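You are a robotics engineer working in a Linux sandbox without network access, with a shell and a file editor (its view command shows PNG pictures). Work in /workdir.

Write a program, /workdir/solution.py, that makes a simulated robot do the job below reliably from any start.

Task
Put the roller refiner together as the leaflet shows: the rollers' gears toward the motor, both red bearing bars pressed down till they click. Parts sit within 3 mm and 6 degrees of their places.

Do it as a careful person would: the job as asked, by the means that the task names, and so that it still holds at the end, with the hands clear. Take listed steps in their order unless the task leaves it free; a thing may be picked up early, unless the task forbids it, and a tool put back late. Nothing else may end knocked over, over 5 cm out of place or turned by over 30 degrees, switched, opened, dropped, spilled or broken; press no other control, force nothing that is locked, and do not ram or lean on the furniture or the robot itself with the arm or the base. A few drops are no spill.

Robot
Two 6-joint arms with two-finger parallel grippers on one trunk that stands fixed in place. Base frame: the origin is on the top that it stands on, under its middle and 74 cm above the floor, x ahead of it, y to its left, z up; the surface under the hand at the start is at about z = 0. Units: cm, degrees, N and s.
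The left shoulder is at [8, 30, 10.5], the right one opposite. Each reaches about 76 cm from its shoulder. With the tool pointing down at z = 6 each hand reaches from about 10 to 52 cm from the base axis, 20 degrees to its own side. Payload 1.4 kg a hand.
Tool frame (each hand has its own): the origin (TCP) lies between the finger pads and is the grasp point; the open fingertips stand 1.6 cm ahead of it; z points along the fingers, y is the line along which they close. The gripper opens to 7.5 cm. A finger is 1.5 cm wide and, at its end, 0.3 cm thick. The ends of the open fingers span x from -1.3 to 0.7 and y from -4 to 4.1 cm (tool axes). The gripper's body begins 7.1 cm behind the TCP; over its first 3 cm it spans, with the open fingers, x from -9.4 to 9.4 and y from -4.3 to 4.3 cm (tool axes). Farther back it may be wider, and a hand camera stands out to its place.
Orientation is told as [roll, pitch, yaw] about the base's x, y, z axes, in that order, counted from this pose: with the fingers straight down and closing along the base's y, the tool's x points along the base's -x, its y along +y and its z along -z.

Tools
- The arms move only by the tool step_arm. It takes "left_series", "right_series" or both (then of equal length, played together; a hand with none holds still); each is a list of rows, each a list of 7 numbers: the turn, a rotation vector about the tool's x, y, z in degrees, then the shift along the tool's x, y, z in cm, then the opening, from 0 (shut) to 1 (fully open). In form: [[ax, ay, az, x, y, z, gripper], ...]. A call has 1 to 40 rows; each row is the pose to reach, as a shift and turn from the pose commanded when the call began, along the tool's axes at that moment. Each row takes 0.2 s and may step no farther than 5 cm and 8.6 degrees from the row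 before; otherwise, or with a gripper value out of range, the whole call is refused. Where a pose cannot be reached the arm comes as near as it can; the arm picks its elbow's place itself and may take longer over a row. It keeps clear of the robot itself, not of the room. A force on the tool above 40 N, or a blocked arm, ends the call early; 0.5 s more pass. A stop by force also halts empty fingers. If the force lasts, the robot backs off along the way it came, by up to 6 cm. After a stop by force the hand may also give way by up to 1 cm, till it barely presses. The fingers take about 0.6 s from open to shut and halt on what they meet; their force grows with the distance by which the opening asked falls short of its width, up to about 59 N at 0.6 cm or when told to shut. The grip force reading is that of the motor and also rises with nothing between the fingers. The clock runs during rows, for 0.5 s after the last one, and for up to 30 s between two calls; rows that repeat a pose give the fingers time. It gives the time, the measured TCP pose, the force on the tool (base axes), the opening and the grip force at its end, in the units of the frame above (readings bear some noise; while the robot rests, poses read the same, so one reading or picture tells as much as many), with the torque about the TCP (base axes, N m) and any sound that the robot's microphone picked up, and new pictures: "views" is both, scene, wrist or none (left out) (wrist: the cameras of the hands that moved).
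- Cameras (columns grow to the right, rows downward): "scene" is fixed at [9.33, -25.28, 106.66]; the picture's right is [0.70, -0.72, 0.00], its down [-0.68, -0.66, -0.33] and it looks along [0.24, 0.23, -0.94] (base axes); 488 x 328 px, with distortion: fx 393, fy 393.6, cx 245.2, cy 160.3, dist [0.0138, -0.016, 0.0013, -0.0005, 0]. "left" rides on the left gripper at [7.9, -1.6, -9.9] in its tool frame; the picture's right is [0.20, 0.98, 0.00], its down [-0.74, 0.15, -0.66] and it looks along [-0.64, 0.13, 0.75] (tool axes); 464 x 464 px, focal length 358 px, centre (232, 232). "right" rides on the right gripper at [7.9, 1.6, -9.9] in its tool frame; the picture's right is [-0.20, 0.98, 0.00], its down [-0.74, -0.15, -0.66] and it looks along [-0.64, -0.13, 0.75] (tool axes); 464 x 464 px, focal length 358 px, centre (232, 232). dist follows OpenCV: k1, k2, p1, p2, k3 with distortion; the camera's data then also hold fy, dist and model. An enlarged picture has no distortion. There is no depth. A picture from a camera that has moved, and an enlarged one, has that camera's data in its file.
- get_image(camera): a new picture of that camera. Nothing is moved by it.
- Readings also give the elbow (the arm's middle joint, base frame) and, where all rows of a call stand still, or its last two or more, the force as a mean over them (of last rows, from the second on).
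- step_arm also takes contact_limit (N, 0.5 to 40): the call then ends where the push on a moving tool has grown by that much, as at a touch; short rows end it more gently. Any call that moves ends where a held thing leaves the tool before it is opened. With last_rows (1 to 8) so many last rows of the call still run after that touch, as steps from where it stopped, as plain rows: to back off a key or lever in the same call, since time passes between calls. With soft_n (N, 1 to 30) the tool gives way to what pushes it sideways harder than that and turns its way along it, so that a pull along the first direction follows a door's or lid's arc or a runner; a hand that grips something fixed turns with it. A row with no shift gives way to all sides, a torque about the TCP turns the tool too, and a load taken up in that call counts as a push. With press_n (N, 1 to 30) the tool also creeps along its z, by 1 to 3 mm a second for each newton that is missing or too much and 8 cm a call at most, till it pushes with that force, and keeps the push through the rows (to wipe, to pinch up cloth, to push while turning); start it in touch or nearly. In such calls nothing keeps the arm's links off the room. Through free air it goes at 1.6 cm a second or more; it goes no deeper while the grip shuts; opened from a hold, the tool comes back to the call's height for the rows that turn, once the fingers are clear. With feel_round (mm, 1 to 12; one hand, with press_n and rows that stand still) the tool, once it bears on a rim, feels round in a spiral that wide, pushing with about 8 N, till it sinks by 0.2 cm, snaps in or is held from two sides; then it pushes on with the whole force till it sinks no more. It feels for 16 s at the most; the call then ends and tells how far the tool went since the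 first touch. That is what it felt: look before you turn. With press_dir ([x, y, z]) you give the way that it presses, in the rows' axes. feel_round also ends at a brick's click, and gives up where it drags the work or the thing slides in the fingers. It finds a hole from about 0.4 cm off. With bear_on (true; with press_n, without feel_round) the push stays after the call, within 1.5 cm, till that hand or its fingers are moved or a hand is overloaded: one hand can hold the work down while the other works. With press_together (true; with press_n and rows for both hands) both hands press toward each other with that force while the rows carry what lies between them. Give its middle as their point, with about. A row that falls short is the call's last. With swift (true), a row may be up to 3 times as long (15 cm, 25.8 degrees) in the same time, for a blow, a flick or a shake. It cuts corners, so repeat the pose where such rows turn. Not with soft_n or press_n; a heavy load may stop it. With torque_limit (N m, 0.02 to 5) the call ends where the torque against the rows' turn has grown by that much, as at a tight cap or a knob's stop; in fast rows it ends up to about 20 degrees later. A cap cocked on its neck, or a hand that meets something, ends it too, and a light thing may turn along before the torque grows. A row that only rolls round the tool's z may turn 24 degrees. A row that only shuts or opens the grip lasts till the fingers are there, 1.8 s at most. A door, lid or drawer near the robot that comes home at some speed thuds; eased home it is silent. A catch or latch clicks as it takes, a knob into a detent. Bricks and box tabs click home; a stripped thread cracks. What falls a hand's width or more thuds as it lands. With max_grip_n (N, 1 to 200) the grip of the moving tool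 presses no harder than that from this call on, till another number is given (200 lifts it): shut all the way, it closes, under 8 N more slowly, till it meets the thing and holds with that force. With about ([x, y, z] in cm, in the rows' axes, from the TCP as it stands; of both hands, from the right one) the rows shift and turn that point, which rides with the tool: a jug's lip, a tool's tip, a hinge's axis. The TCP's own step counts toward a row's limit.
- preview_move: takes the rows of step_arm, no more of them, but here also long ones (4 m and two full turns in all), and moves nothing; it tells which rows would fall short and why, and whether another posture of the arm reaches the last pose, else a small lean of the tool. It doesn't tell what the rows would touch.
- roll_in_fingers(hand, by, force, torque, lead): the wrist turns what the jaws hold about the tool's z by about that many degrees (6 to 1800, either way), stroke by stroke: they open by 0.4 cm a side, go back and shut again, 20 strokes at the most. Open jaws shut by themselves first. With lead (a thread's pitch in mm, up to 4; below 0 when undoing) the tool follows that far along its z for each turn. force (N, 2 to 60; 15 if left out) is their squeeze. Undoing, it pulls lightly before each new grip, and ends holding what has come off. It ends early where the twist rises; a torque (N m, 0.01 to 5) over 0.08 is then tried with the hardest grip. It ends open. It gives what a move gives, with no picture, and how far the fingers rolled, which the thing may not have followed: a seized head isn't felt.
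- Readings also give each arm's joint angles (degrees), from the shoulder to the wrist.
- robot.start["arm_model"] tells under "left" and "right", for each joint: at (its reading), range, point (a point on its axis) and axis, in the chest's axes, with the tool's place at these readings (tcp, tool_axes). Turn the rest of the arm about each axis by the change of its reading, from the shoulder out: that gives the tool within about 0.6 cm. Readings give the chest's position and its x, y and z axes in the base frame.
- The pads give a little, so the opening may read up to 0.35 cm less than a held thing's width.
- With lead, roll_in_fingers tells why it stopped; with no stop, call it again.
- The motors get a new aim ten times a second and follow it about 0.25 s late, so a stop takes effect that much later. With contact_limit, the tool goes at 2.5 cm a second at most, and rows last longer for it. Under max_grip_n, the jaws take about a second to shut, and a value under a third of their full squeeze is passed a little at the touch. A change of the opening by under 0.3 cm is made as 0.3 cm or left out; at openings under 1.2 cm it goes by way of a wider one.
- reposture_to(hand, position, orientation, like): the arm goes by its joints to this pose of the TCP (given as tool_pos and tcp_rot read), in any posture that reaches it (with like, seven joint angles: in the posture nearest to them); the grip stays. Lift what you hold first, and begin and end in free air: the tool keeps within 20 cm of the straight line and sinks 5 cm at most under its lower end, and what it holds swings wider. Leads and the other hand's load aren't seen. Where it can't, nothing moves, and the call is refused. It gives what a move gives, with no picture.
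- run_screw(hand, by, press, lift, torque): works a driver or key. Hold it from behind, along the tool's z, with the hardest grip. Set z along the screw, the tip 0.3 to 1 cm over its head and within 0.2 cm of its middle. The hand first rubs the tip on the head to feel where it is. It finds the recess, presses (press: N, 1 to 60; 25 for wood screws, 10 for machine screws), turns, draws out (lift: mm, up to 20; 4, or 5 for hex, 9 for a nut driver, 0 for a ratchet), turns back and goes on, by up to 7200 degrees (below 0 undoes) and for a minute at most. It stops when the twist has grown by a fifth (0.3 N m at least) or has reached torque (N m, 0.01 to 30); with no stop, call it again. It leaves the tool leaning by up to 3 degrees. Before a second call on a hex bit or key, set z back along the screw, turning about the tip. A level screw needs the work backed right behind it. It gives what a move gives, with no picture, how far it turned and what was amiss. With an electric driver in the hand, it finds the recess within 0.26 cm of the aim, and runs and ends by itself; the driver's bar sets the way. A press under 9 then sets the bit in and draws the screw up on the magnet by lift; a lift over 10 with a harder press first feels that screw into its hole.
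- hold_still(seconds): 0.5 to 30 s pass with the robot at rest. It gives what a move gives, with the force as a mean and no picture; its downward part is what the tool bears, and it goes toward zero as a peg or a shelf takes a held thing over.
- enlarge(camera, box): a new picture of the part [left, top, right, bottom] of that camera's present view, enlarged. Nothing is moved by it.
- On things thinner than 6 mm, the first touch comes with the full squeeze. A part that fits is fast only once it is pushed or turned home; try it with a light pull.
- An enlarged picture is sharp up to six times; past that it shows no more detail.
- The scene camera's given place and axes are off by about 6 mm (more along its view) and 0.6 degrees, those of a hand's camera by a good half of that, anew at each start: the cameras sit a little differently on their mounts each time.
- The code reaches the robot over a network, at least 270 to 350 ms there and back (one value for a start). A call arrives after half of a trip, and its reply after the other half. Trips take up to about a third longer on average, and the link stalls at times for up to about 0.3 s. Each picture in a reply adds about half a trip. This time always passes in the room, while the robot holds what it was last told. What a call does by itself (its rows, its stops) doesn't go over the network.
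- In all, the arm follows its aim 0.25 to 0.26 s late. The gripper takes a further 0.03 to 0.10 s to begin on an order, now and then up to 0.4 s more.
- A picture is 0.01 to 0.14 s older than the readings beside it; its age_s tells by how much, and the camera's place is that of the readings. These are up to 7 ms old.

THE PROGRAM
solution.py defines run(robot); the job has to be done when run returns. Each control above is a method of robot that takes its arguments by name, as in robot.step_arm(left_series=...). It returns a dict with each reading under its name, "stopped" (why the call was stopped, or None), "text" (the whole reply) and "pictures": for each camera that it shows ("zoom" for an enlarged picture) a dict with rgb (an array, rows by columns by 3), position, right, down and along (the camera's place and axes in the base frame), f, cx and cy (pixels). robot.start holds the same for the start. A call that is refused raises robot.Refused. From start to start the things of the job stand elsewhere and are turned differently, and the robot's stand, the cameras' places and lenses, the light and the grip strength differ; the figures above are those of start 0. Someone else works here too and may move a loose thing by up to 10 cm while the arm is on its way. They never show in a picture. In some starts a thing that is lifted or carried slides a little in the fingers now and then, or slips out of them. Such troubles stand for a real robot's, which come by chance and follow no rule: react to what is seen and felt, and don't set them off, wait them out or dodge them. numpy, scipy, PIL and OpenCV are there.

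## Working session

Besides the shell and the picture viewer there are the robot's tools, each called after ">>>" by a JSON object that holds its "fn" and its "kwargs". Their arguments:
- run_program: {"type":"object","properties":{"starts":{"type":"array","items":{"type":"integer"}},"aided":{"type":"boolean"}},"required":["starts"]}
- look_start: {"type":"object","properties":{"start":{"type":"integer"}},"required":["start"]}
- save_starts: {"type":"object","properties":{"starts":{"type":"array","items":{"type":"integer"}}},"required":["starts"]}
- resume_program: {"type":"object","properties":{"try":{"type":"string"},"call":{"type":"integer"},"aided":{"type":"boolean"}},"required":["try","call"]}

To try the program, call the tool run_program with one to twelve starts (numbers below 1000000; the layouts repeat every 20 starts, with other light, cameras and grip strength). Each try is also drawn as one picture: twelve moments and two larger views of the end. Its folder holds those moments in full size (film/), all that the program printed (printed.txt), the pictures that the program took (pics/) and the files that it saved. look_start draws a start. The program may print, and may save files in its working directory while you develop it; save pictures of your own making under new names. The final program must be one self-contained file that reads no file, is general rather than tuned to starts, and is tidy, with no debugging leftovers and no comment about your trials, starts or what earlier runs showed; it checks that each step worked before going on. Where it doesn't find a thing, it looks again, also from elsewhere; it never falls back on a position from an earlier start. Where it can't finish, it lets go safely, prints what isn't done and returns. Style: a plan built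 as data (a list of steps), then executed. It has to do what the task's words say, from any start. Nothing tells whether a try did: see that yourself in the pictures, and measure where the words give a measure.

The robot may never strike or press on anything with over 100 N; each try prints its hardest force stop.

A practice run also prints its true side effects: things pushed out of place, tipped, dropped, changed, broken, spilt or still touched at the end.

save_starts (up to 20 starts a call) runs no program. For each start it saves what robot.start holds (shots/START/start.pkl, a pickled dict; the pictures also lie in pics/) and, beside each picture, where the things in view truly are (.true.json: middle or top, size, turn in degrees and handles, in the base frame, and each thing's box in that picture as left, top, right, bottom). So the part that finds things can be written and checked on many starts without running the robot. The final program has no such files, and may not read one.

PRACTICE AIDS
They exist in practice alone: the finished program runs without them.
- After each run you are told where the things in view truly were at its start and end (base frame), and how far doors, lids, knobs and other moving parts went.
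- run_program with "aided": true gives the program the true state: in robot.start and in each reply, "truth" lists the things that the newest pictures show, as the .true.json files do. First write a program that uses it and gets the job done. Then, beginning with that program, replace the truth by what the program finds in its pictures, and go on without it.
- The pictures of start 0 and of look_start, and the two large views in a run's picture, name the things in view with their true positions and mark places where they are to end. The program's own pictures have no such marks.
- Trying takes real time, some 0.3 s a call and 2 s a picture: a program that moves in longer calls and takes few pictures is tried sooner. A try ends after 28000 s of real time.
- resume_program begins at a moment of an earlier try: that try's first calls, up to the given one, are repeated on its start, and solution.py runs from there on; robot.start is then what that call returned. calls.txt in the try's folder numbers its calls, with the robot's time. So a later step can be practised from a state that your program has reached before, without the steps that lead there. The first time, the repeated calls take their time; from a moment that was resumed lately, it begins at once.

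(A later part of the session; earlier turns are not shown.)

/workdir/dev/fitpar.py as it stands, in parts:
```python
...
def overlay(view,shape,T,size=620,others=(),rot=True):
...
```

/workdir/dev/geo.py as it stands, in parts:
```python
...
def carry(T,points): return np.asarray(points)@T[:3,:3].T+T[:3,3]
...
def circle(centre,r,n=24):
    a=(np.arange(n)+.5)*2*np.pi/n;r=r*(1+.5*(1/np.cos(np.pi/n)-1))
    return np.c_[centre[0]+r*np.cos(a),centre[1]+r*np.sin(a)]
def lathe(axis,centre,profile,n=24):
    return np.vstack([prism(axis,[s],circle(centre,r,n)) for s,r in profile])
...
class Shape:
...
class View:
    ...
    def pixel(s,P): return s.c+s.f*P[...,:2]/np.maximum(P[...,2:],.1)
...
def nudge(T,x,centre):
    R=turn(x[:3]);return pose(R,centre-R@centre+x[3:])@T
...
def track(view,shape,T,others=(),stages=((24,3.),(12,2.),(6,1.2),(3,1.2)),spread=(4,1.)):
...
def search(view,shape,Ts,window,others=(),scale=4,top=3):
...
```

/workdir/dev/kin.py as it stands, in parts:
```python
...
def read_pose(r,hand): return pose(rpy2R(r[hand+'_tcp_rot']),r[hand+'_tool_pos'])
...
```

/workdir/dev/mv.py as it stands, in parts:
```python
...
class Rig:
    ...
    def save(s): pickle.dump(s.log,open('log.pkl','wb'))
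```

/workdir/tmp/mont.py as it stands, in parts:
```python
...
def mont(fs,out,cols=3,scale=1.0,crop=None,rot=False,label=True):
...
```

```bash
cd /workdir; cat dev/fitpar.py; ls . tmp shots/0 shots/0/pics runs/009_start9 runs/009_start9/big; cat tmp/mont.py; cat solution.py; cat shots/0/pics/*scene*.true.json | head -120
```

```text
import sys,pickle,time,json;sys.path[:0]=['/workdir/dev','/workdir/tmp']
from models import *
from PIL import Image
from mont import mont
np.set_printoptions(precision=2,suppress=True,linewidth=150)
L=pickle.load(open('/workdir/runs/008_start15/log.pkl','rb'))
def overlay(view,shape,T,size=620,others=(),rot=True):
    k,rim,P,uv,n,w=project(view,shape,T,others,99999)
    if len(k)==0:return Image.new('RGB',(size,size))
    lo=uv.min(0)-30;hi=uv.max(0)+30;s=size/max((hi-lo)*[1,1.33]);c=(lo+hi)/2
    A=np.array([[s,0,size/2-s*c[0]],[0,s,size*.375-s*c[1]]])
    im=cv2.warpAffine(cv2.GaussianBlur(view.rgb,(0,0),max(.3,.4/s)),A,(size,int(size*.75)),flags=cv2.INTER_CUBIC)
    im=(255*(im/255)**.8).astype(np.uint8)
    for p in uv@A[:,:2].T+A[:,2]:cv2.circle(im,tuple(np.round(p*16).astype(int)),12,(255,255,0),-1,cv2.LINE_AA,4)
    return Image.fromarray(im).rotate(180*rot)
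def fingers_out(l,uv):
    return FM[l['cam']][np.clip(uv[:,1].astype(int)//4,0,463),np.clip(uv[:,0].astype(int)//4,0,463)]==0
FM={}
for h in ('left','right'):
    g=np.percentile([l['pic']['rgb'].max(2) for l in L if l['cam']==h],85,axis=0);m=(g<75).astype(np.uint8);m[:150]=0;FM[h]=cv2.dilate(m,np.ones((9,9)))
def joint(name,views,poses,fixed=(),stages=((10,2.),(6,1.5),(4,1.2),(3,1.2)),sd=.3):
    p=PAR[name];keys=[k for k in p if k not in fixed];p0=dict(p)
    for reach,blur in stages:
        shape=make(name,.12);VV=lambda q:np.vstack([a[0] for a in sum(map(list,BUILD[name](q)),[])])
        dV=np.stack([(VV(dict(p,**{k:p[k]+1e-4}))-shape.V)/1e-4 for k in keys],2);rows=[];nv=len(views)
        for vi,(l,v) in enumerate(views):
            T=poses[vi];k,rim,P,uv,n,w=project(v,shape,T,(),3000)
            if l is not None:w=w*fingers_out(l,uv)
            at,st=edges_near(v,uv,n,reach,blur);c=carry(T,shape.middle);J,g=jacobian(v,P,n,c);t=shape.t[k][:,None,None]
            Jp=np.einsum('ni,nik->nk',g@T[:3,:3],dV[shape.i[k]]*(1-t)+dV[shape.j[k]]*t);rows.append((np.c_[J,Jp],at,st,w,c))
        x=np.zeros(6*nv+len(keys))
        for sigma in np.geomspace(reach*.6,max(reach*.25,.8),8):
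            H=np.diag(np.r_[np.tile([.1,.1,.1,1,1,1],nv),np.full(len(keys),20/sd**2/sigma**2)]);b=np.zeros(len(x));b[6*nv:]=H.diagonal()[6*nv:]*np.array([p0[k]-p[k] for k in keys]);sc=[]
            for vi,(J,at,st,w,c) in enumerate(rows):
                ix=np.r_[6*vi:6*vi+6,6*nv:len(x)];goal,m=match(at,st,J@x[ix],sigma);W=w*m/sigma**2;H[np.ix_(ix,ix)]+=J.T@(J*W[:,None]);b[ix]+=J.T@(W*goal);sc.append((w*m).sum()/w.sum()/.8)
            x=np.linalg.solve(H,b)
        for vi in range(nv):poses[vi]=nudge(poses[vi],x[6*vi:6*vi+6],rows[vi][4])
        for k,d in zip(keys,x[6*nv:]):p[k]+=d
    print('scores',np.array(sc));print({k:round(float(v),3) for k,v in p.items()})
    s=make(name);print('size',np.ptp(s.corners,axis=0))
def store(): json.dump({n:{k:float(v) for k,v in p.items()} for n,p in PAR.items()},open('/workdir/dev/par.json','w'))
def init(name,ids,W,wide=240):
    shape=make(name);views=[];poses=[]
    for i in ids:
        v=View(L[i]['big']);T0=inv(v.T)@W;c=carry(T0,shape.middle);best=None
        Ts=[nudge(T0,np.r_[unit(c)*a,unit(c)*d],c) for a in (-6,-3,0,3,6) for d in (-1,0,1)]
        for s,T in search(v,shape,Ts,wide,scale=6):
            T,sc=track(v,shape,T,stages=((30,4.),(20,3.),(12,2.),(8,2.)))
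            if best is None or sc>best[0]:best=sc,T
        E=inv(v.T)@W@inv(best[1]);print(i,round(best[0],2),rv(E[:3,:3]),E[:3,3]);views.append((L[i],v));poses.append(best[1])
    return views,poses
.:
big
dev
pics
runs
shots
solution.py
start0
tmp

runs/009_start9:
calls.txt
film
film.png
log.pkl
pics
printed.txt
solution.py

shots/0:
pics
start.pkl

shots/0/pics:
000_left.json
000_left.png
000_left.true.json
000_right.json
000_right.png
000_right.true.json
000_scene.json
000_scene.png
000_scene.true.json

tmp:
a.py
ba.py
f1.py
f2.py
f3.py
f4.py
k.py
m0.png
m1.png
mont.py
p_bar.pkl
p_chute.pkl
p_hopper.pkl
p_pan.pkl
p_refiner.pkl
p_roller.pkl
z.png
import sys
from PIL import Image, ImageDraw
def mont(fs,out,cols=3,scale=1.0,crop=None,rot=False,label=True):
    ims=[Image.open(f).convert('RGB') if isinstance(f,str) else f for f in fs]
    if crop: ims=[i.crop(crop) for i in ims]
    if rot: ims=[i.rotate(180) for i in ims]
    if scale!=1: ims=[i.resize((int(i.width*scale),int(i.height*scale)),Image.LANCZOS) for i in ims]
    w=max(i.width for i in ims);h=max(i.height for i in ims)
    im=Image.new('RGB',(w*cols,h*((len(ims)+cols-1)//cols)))
    for k,i in enumerate(ims):
        if label and isinstance(fs[k],str): ImageDraw.Draw(i).text((2,2),fs[k].split('/')[-1],fill=(255,255,0))
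        im.paste(i,(w*(k%cols),h*(k//cols)))
    im.save(out)
if __name__=='__main__':
    mont(sys.argv[4:],sys.argv[1],int(sys.argv[2]),float(sys.argv[3]))
import sys;sys.path.insert(0,'/workdir/dev')
from collect import *
def big(g,h,tiles,rows):
    c=g.shot(h);s=464//tiles;im=np.array(Image.fromarray(c['rgb']).resize((464*tiles,464*tiles),Image.BICUBIC))
    for i in rows:
        for j in range(tiles):im[i*464:(i+1)*464,j*464:(j+1)*464]=g.robot.enlarge(camera=h,box=[j*s,i*s,(j+1)*s,(i+1)*s])['pictures']['zoom']['rgb']
    g.log[-1]['big']=dict(c,rgb=im,f=c['f']*tiles,cx=232*tiles,cy=232*tiles);g.save()
def run(robot):
    g=Rig(robot);X={}
    for h in BASE:
        X[h]=inv(g.cmd[h])@campose(robot.start['pictures'][h])
        T=g.cmd[h].copy();T[2,3]+=2;g.sync(h,T);g.goq(h,np.array([0,0,70,60,0,0.]))
    # left camera looks at the right gripper
    best=None;rng=np.random.default_rng(0);tgt=np.array([36,-16,27.])
    for k in range(20000):
        q=np.array([-30,0,80,60,0,0])+rng.normal(size=6)*[20,25,25,25,25,50]
        if (q<LO+3).any() or (q>HI-3).any() or not safe('left',q,16):continue
        C=fk('left',q)@X['left'];p=(tgt-C[:3,3])@C[:3,:3]
        cost=abs(p[2]-32)/5+np.linalg.norm(p[:2]/p[2]-[0,-.27])*10+abs(C[2,3]-tgt[2])/8+abs(C[0,3]-tgt[0])/8
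        if best is None or cost<best[0]:best=cost,q
    print(best);g.goq('left',best[1])
    for grip in (1,0):
      for pitch,roll in ((-30,0),(-30,45),(-30,90),(-30,-45),(-30,-90),(-75,-90),(-75,0),(-75,90)):
        R=rz(25)@ry(pitch)@DOWN@rz(roll);T=pose(R,tgt+R@[2,0,5]);q=ik('right',T)
        if q is None:print('no',pitch,roll);continue
        g.grip['right']=grip;g.goq('right',q);g.r=robot.hold_still(seconds=1);big(g,'left',2,(0,1));g.show('right')
    for grip in (1,.75,.5,.25,.1,0):
        g.rows('right',[g.cmd['right']]*5,grip=grip);g.rows('left',[g.cmd['left']]*5,grip=grip);print(grip,g.r['left_opening'],g.r['right_opening'],g.r['right_grasp_force'])
        big(g,'right',2,(0,1));big(g,'left',2,(0,1))
{"time_s": 0.0, "things": [{"name": "drip pan", "centre": [30.3, 23.0, 1.7], "size": [17.0, 7.4, 1.6], "yaw": -90.0, "tilt": 0, "foot_top_z": [0.9, 2.5], "box": [146, 95, 203, 150]}, {"name": "refiner roller", "centre": [42.6, 16.0, 4.0], "size": [4.0, 4.0, 11.8], "yaw": -90.0, "tilt": 90, "foot_top_z": [2.0, 6.0], "box": [206, 88, 240, 121]}, {"name": "refiner roller", "centre": [42.6, 23.0, 4.0], "size": [4.0, 4.0, 11.8], "yaw": -90.0, "tilt": 90, "foot_top_z": [2.0, 6.0], "box": [189, 73, 224, 105]}, {"name": "refiner roller", "centre": [42.6, 30.0, 4.0], "size": [4.0, 4.0, 11.8], "yaw": -90.0, "tilt": 90, "foot_top_z": [2.0, 6.0], "box": [173, 65, 207, 90]}, {"name": "feed hopper", "centre": [45.2, -21.7, 3.0], "size": [5.4, 9.9, 4.2], "yaw": -66.0, "tilt": 0, "foot_top_z": [0.9, 5.1], "box": [312, 173, 340, 208]}, {"name": "take-off chute", "centre": [49.5, -39.2, 1.7], "size": [6.3, 9.9, 4.1], "yaw": 82.0, "tilt": 21, "foot_top_z": [-1.5, 4.9], "box": [369, 210, 403, 243]}, {"name": "bearing bar", "centre": [36.3, -25.3, 1.5], "size": [13.6, 1.2, 2.9],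 "yaw": -99.0, "tilt": 90, "foot_top_z": [0.9, 2.1], "box": [292, 204, 317, 233]}, {"name": "bearing bar", "centre": [15.2, -9.2, 0.6], "size": [13.6, 1.2, 2.9], "yaw": -123.0, "tilt": 90, "foot_top_z": [0.0, 1.2], "box": [204, 213, 222, 265]}, {"name": "roller refiner", "centre": [38.1, -2.1, 6.2], "size": [21.8, 18.8, 10.6], "yaw": -90.0, "tilt": 0, "foot_top_z": [0.9, 11.5], "box": [206, 117, 304, 210]}, {"name": "roller kit board", "centre": [37.5, -2.5, 2.2], "size": [76.0, 28.0, 4.3], "yaw": -90.0, "tilt": 0, "foot_top_z": [0.0, 4.3], "box": [130, 56, 378, 302]}, {"name": "refiner leaflet", "centre": [65.5, 1.2, 13.3], "size": [42.0, 19.3, 26.5], "yaw": -93.0, "tilt": 0, "foot_top_z": [0.0, 26.5], "box": [240, -7, 409, 163]}]}ls: cannot access 'runs/009_start9/big': No such file or directory
```

View /workdir/start0/pics/000_scene.png

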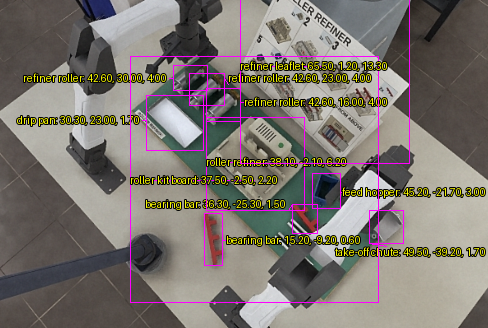

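```bash
cd /workdir; ls big pics | head -120; python3 -c "
import sys;sys.path.insert(0,'tmp')
from mont import mont
mont(['big/g%02d.png'%i for i in (0,1,2,4,6,7)],'tmp/m0.png',3,0.7)
"
```

```text
big:
00.png
01.png
02.png
03.png
04.png
05.png
06.png
07.png
08.png
09.png
10.png
11.png
12.png
13.png
14.png
15.png
16.png
17.png
18.png
19.png
20.png
21.png
22.png
23.png
24.png
25.png
26.png
27.png
28.png
29.png
30.png
31.png
32.png
33.png
34.png
35.png
36.png
37.png
38.png
39.png
40.png
g00.png
g01.png
g02.png
g03.png
g04.png
g05.png
g06.png
g07.png
g08.png
g09.png
g10.png
g11.png
g12.png
g13.png
g14.png
g15.png
g16.png
g17.png
g18.png
g19.png
g20.png
g21.png
g22.png
g23.png
g24.png
g25.png
g26.png
g27.png

pics:
```

View /workdir/tmp/m0.png

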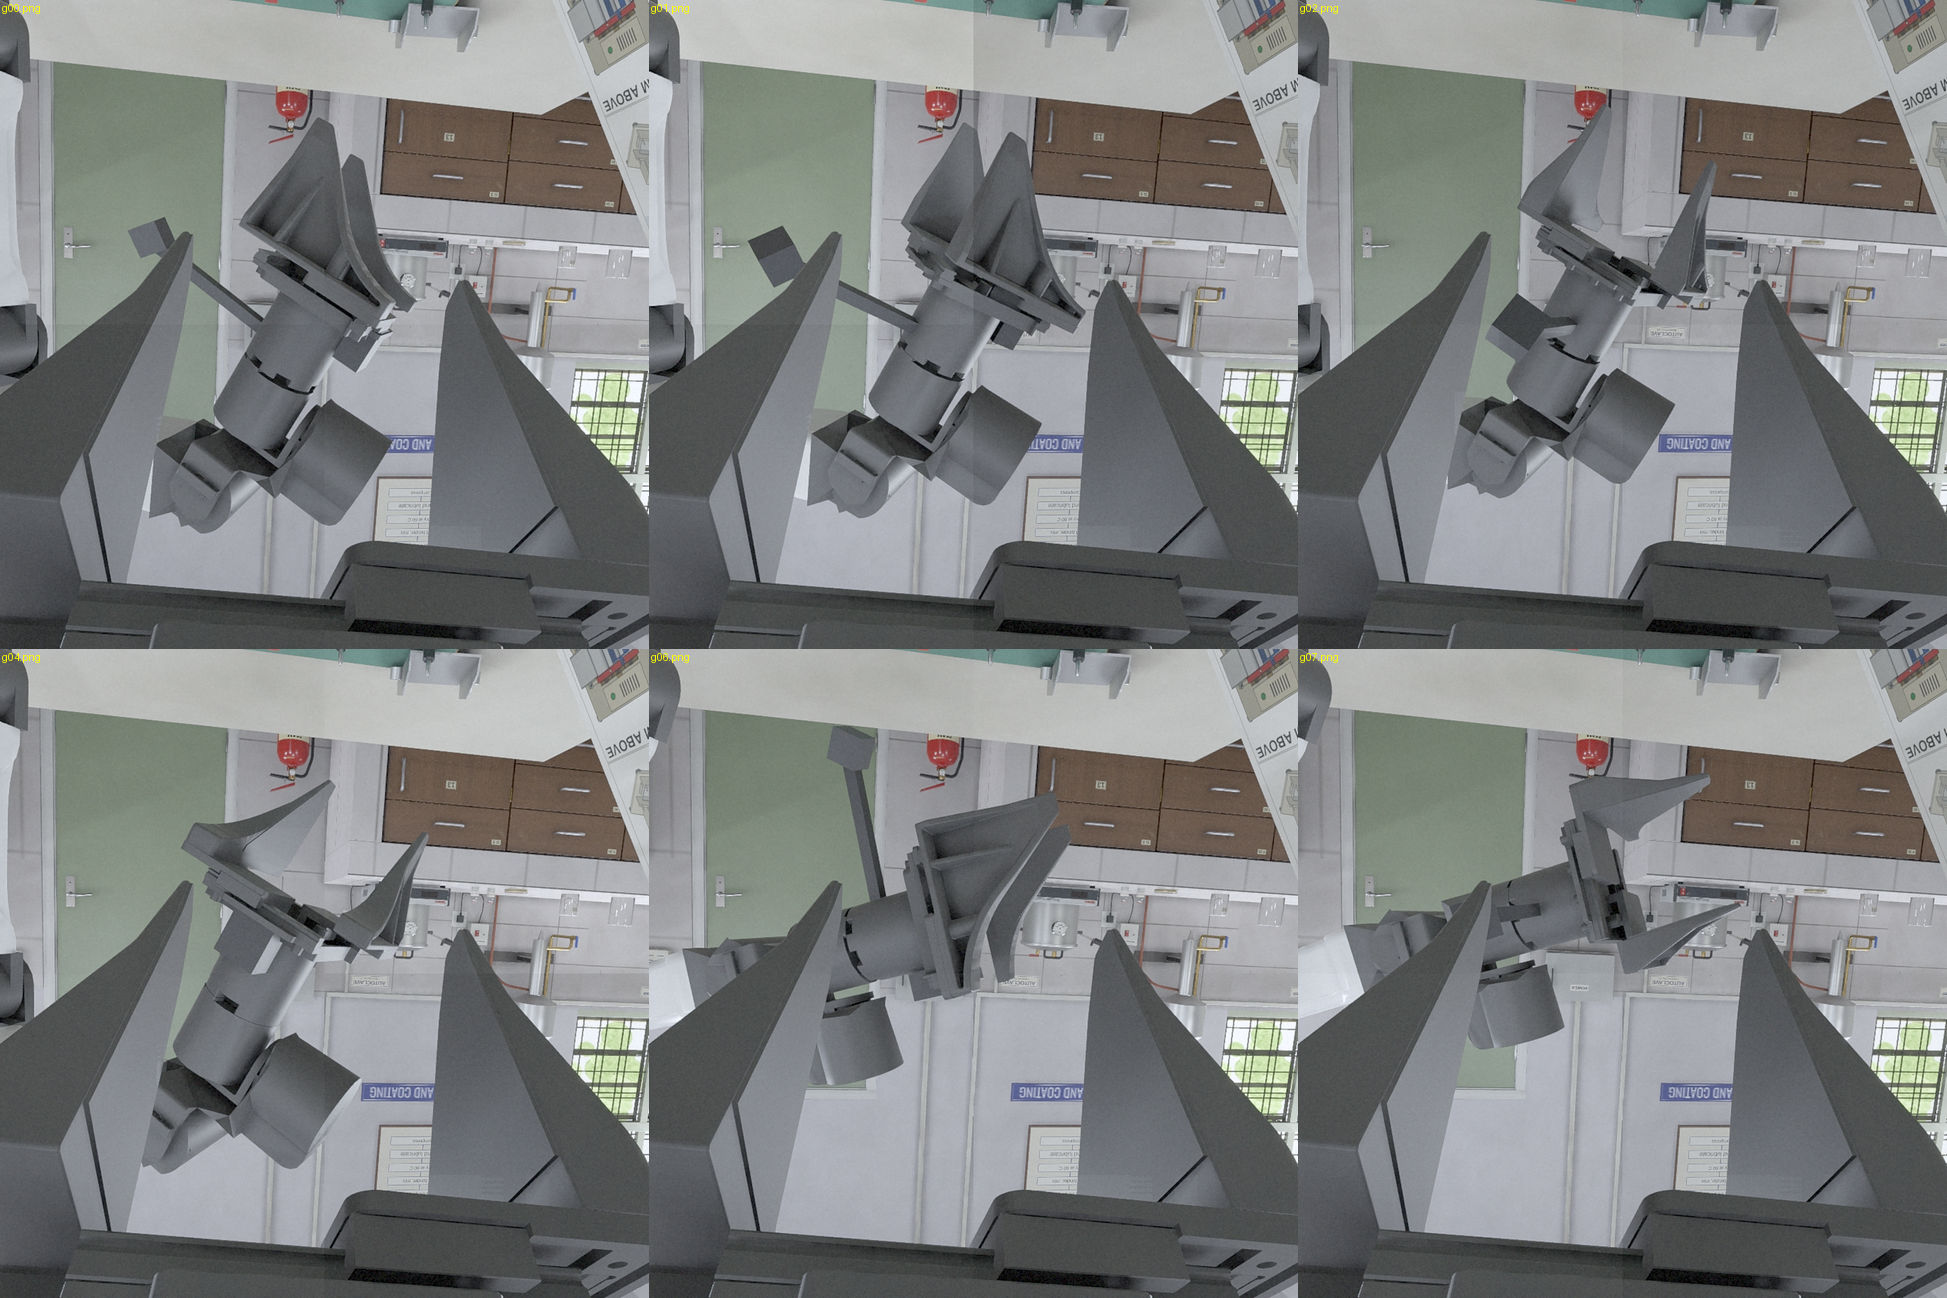

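```bash
cd /workdir; cat > tmp/g1.py <<'E'
import sys;sys.path[:0]=['/workdir/dev','/workdir/tmp']
from fitpar import *
G=pickle.load(open('runs/009_start9/log.pkl','rb'))
for i in (6,7,14,15):
    l=G[i];v=View(l['big']);T=inv(v.T)@read_pose(l['r'],'right');I=inv(T);print(i,'eye in tool',I[:3,3],l['r']['right_opening'])
    im=l['big']['rgb'].copy()
    for p,c in (((0,0,0),(255,0,0)),((0,3.75,1.6),(0,255,0)),((0,-3.75,1.6),(0,0,255)),((-4.4,0,-7.1),(255,255,0)),((7.9,1.6,-10),(255,0,255)),((-4.4,0,-16.6),(0,255,255))):
        cv2.circle(im,tuple(np.round(v.pixel(carry(T,np.array(p,float)))).astype(int)),4,c,-1)
    Image.fromarray(im).crop((150,50,750,550)).save(f'tmp/t{i}.png')
mont([f'tmp/t{i}.png' for i in (6,7,14,15)],'tmp/m0.png',2,1.5)
mont(['big/g%02d.png'%i for i in (16,18,20,22,24,26)],'tmp/m1.png',3,0.7)
E
python3 tmp/g1.py
```

```text
6 eye in tool [-6.54 32.04  5.35] 7.5
7 eye in tool [29.92  4.5   5.04] 7.5
14 eye in tool [-6.53 32.03  5.31] 0.0
15 eye in tool [29.96  4.39  5.07] 0.0
```

View /workdir/tmp/m0.png

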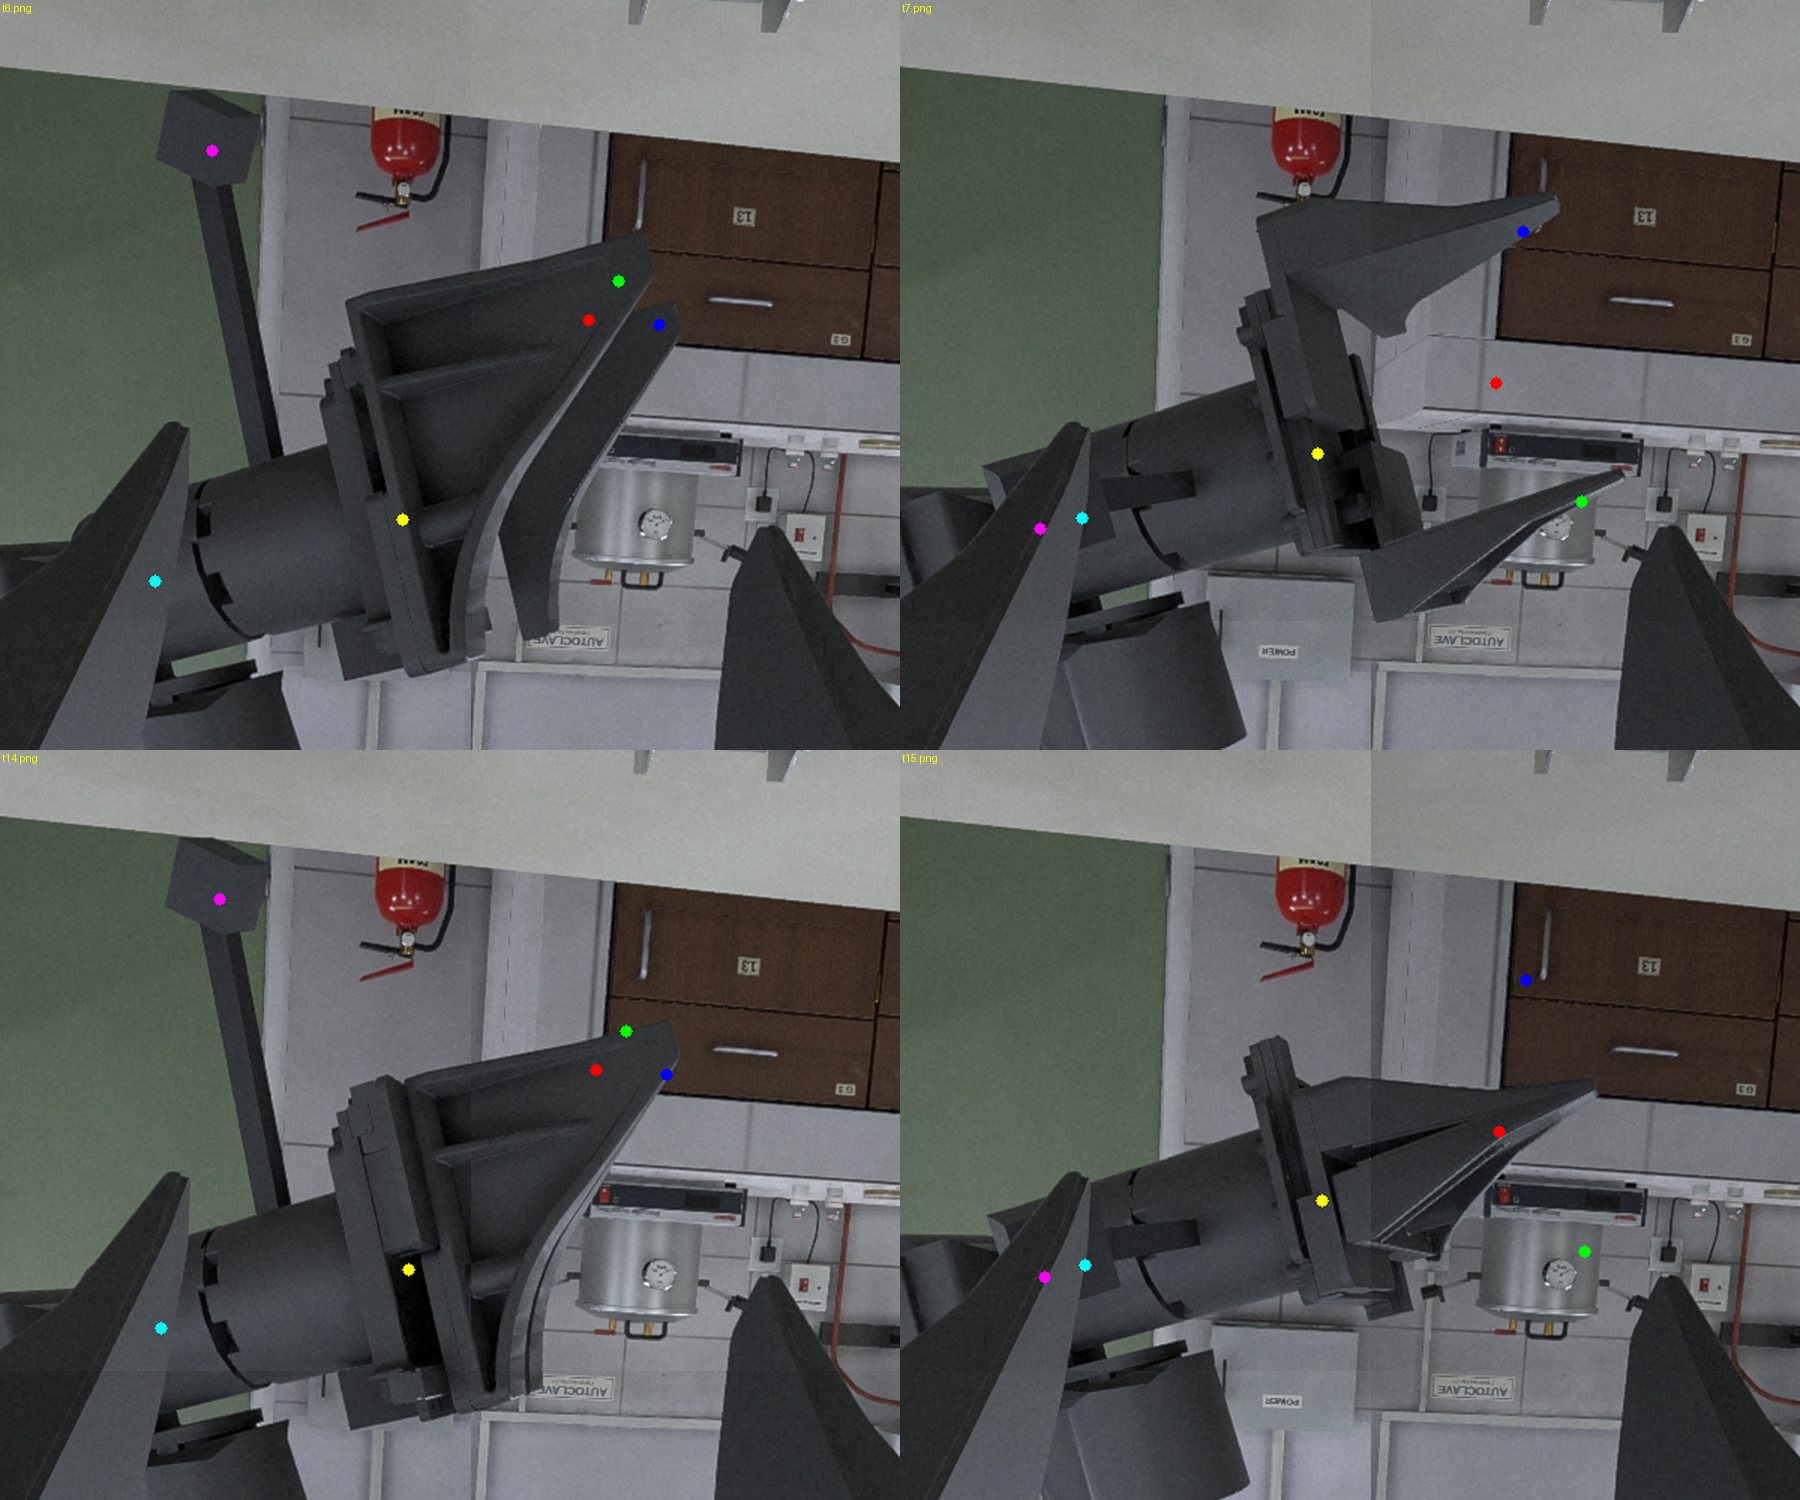

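View /workdir/tmp/m1.png

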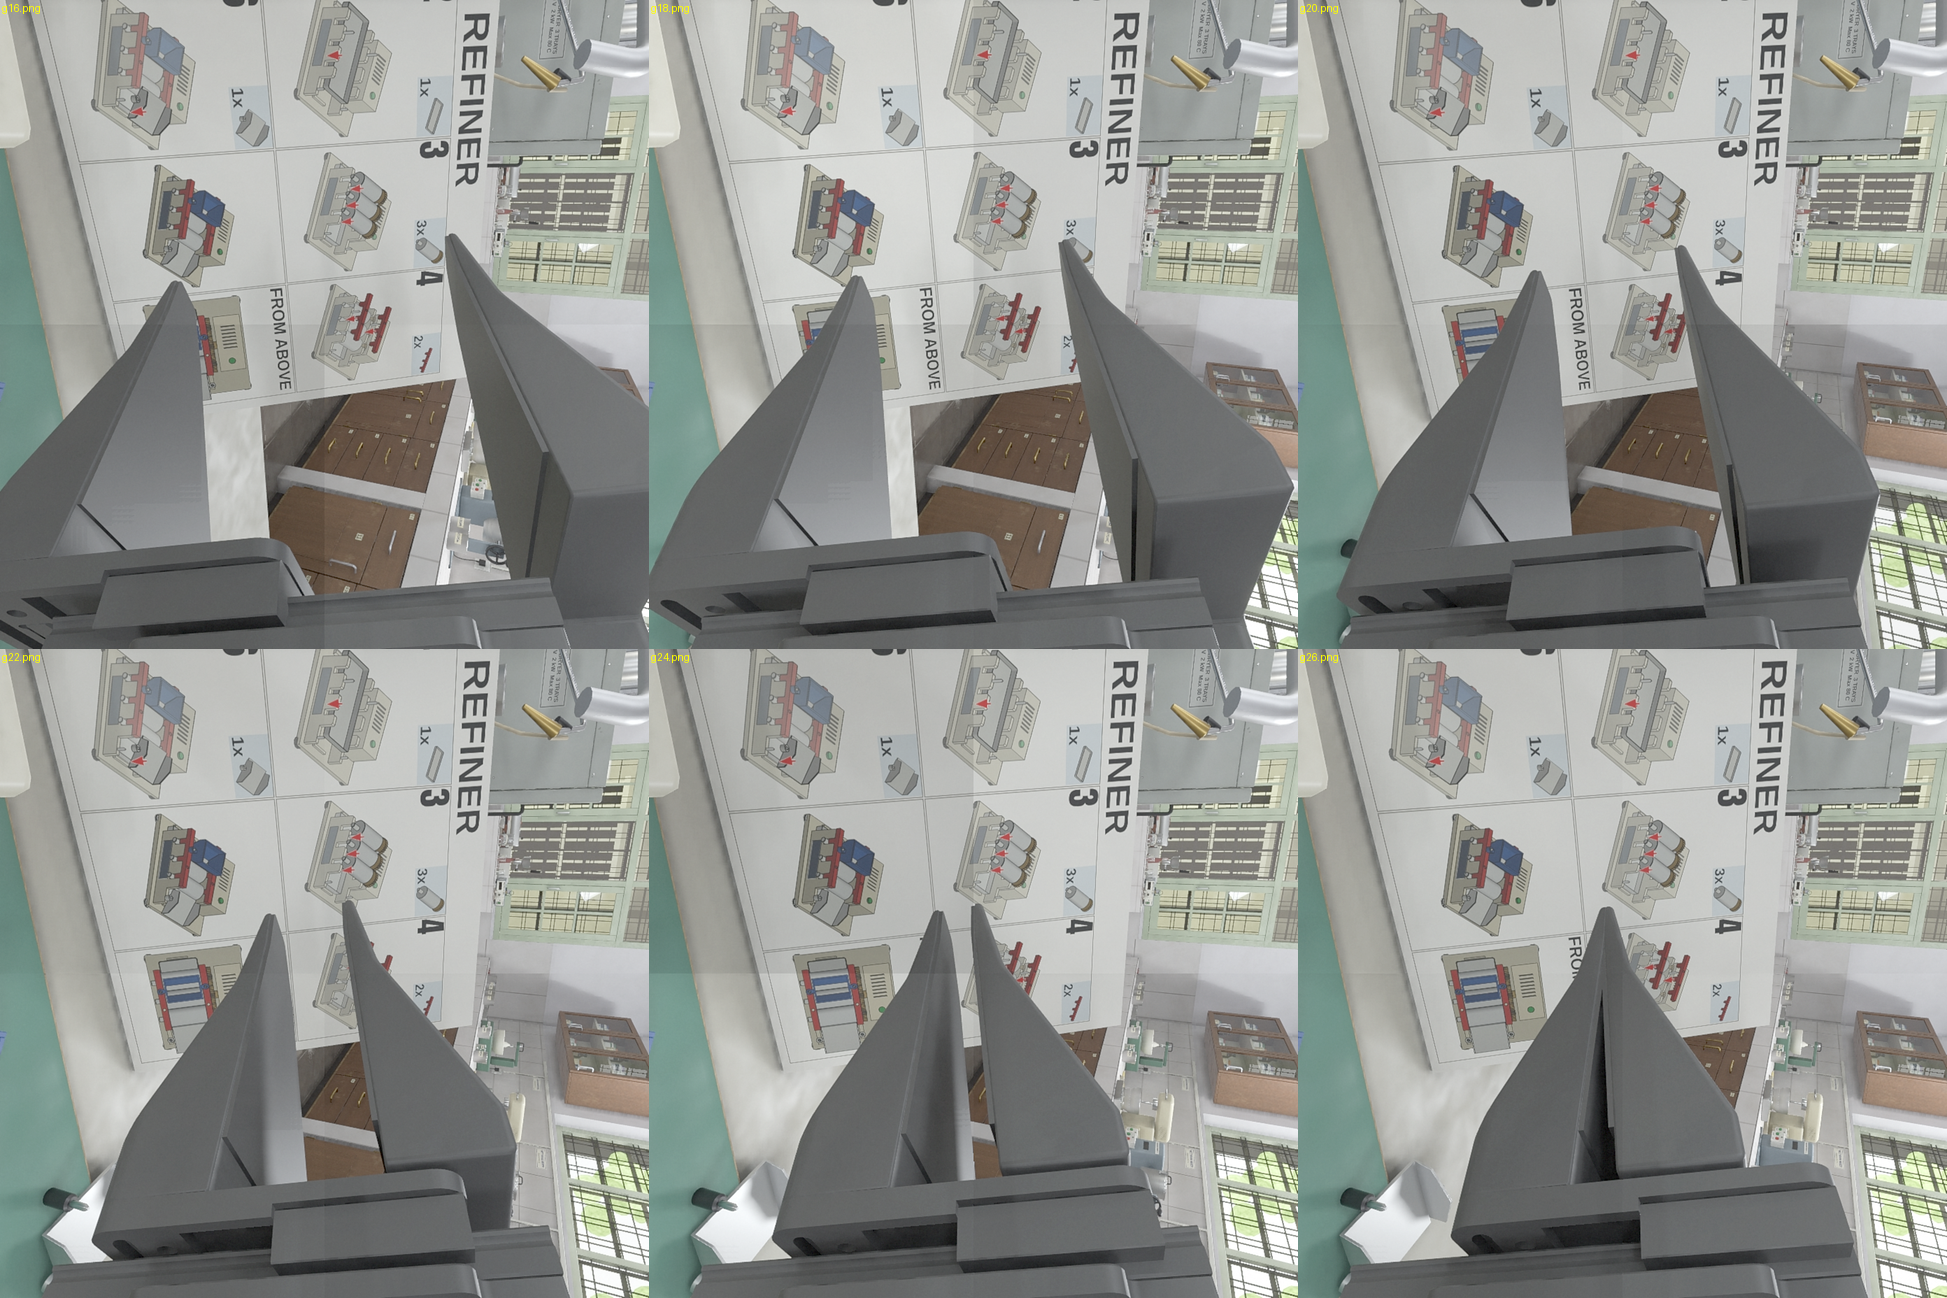

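```bash
cd /workdir; cat > tmp/g2.py <<'E'
import sys;sys.path[:0]=['/workdir/dev','/workdir/tmp']
from fitpar import *
G=pickle.load(open('runs/009_start9/log.pkl','rb'))
P=dict(z0=1.6,f0=.55,b0=-.5,t0=.22,i0=0.,
 z1=-.4,f1=.6,b1=-1.6,t1=.6,i1=.05,
 z2=-3.6,f2=.5,b2=-4.6,t2=2.,i2=.25,
 z3=-4.7,f3=.5,b3=-6.8,t3=2.5,i3=.3,
 z4=-5.,b4=-9.2,z5=-6.4,f5=.45,i5=.4,t5=2.5,cr=2.85,cz0=-8.6,cz1=-16.,px=4.3,py=4.2,pz0=-7.3,pz1=-8.4)
def grip(p,o):
    S=[]
    for s in (-1,1):
        sec=lambda z,f,b,i,t:box((b,f),(s*(o/2+i),s*(o/2+t)),(z,))
        A=[sec(*(p[k+str(n)] for k in 'zfbit')) for n in range(4)]+[sec(p['z4'],p['f3'],p['b4'],p['i3'],p['t3']),sec(p['z5'],p['f5'],p['b4'],p['i5'],p['t5'])]
        for a,b in zip(A,A[1:]):S.append((np.vstack([a,b]),'dark'))
    S.append((lathe(2,(-4.4,0),[(p['cz0'],p['cr']),(p['cz1'],p['cr'])],32),'dark'))
    S.append((box((-4.4-p['px'],-4.4+p['px']),(-p['py'],p['py']),(p['pz0'],p['pz1'])),'dark'))
    return S,[]
def op(l,h):return l['r'][h+'_opening']
if __name__=='__main__':
    ims=[];poses={}
    for i,l in enumerate(G):
        v=View(l['big']);h='right' if i<16 else l['cam'];T=inv(v.T)@read_pose(l['r'],h);sh=Shape(*grip(P,op(l,h)))
        if i<16:
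            own=Shape(*grip(P,7.5));oth=[(own,inv(v.T)@read_pose(l['r'],'left'))]
            best=max((track(v,sh,T1,oth,stages=((16,2.),(10,2.),(6,1.5))) for s,T1 in search(v,sh,[T,nudge(T,np.r_[0,0,0,0,0,-1.5],T[:3,3])],60,oth,scale=3)),key=lambda a:a[1])
        else:oth=();best=T,0
        poses[i]=best[0];print(i,best[1],(best[0]-T)[:3,3]);ims.append(overlay(v,sh,best[0],600,oth,False))
    pickle.dump(poses,open('tmp/p_grip.pkl','wb'))
    mont([ims[i] for i in (0,2,4,5,6,7,14,15,16,17,22,27)],'tmp/m0.png',3)
E
python3 tmp/g2.py
```

```text
0 0.4478632108334458 [ 0.54 -0.02 -0.21]
1 0.5363661134498142 [ 0.19 -0.17  0.71]
2 0.5491732883851282 [ 0.3  -0.51  0.72]
3 0.4723908538336597 [ 0.65 -0.09  1.68]
4 0.5256274895016461 [ 0.6  -0.14  1.07]
5 0.5370259925511742 [ 1.01 -0.58  1.06]
6 0.5092894029404247 [ 1.01 -0.43  0.23]
7 0.6229661781202359 [ 1.25 -1.    0.9 ]
8 0.5273066924292596 [ 0.58  0.21 -0.33]
9 0.5663368440709668 [ 0.24 -0.22  0.88]
10 0.558904061438045 [ 0.16 -0.31  1.9 ]
11 0.4136482034168227 [ 0.48  1.33 -0.09]
12 0.503125992568558 [0.35 0.   1.88]
13 0.5631198380278124 [ 0.74 -0.98  3.06]
14 0.5582040101206551 [ 0.99 -0.29  0.75]
15 0.524276003537039 [ 1.17 -0.91  0.71]
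16 0 [0. 0. 0.]
17 0 [0. 0. 0.]
18 0 [0. 0. 0.]
19 0 [0. 0. 0.]
20 0 [0. 0. 0.]
21 0 [0. 0. 0.]
22 0 [0. 0. 0.]
23 0 [0. 0. 0.]
24 0 [0. 0. 0.]
25 0 [0. 0. 0.]
26 0 [0. 0. 0.]
27 0 [0. 0. 0.]
```

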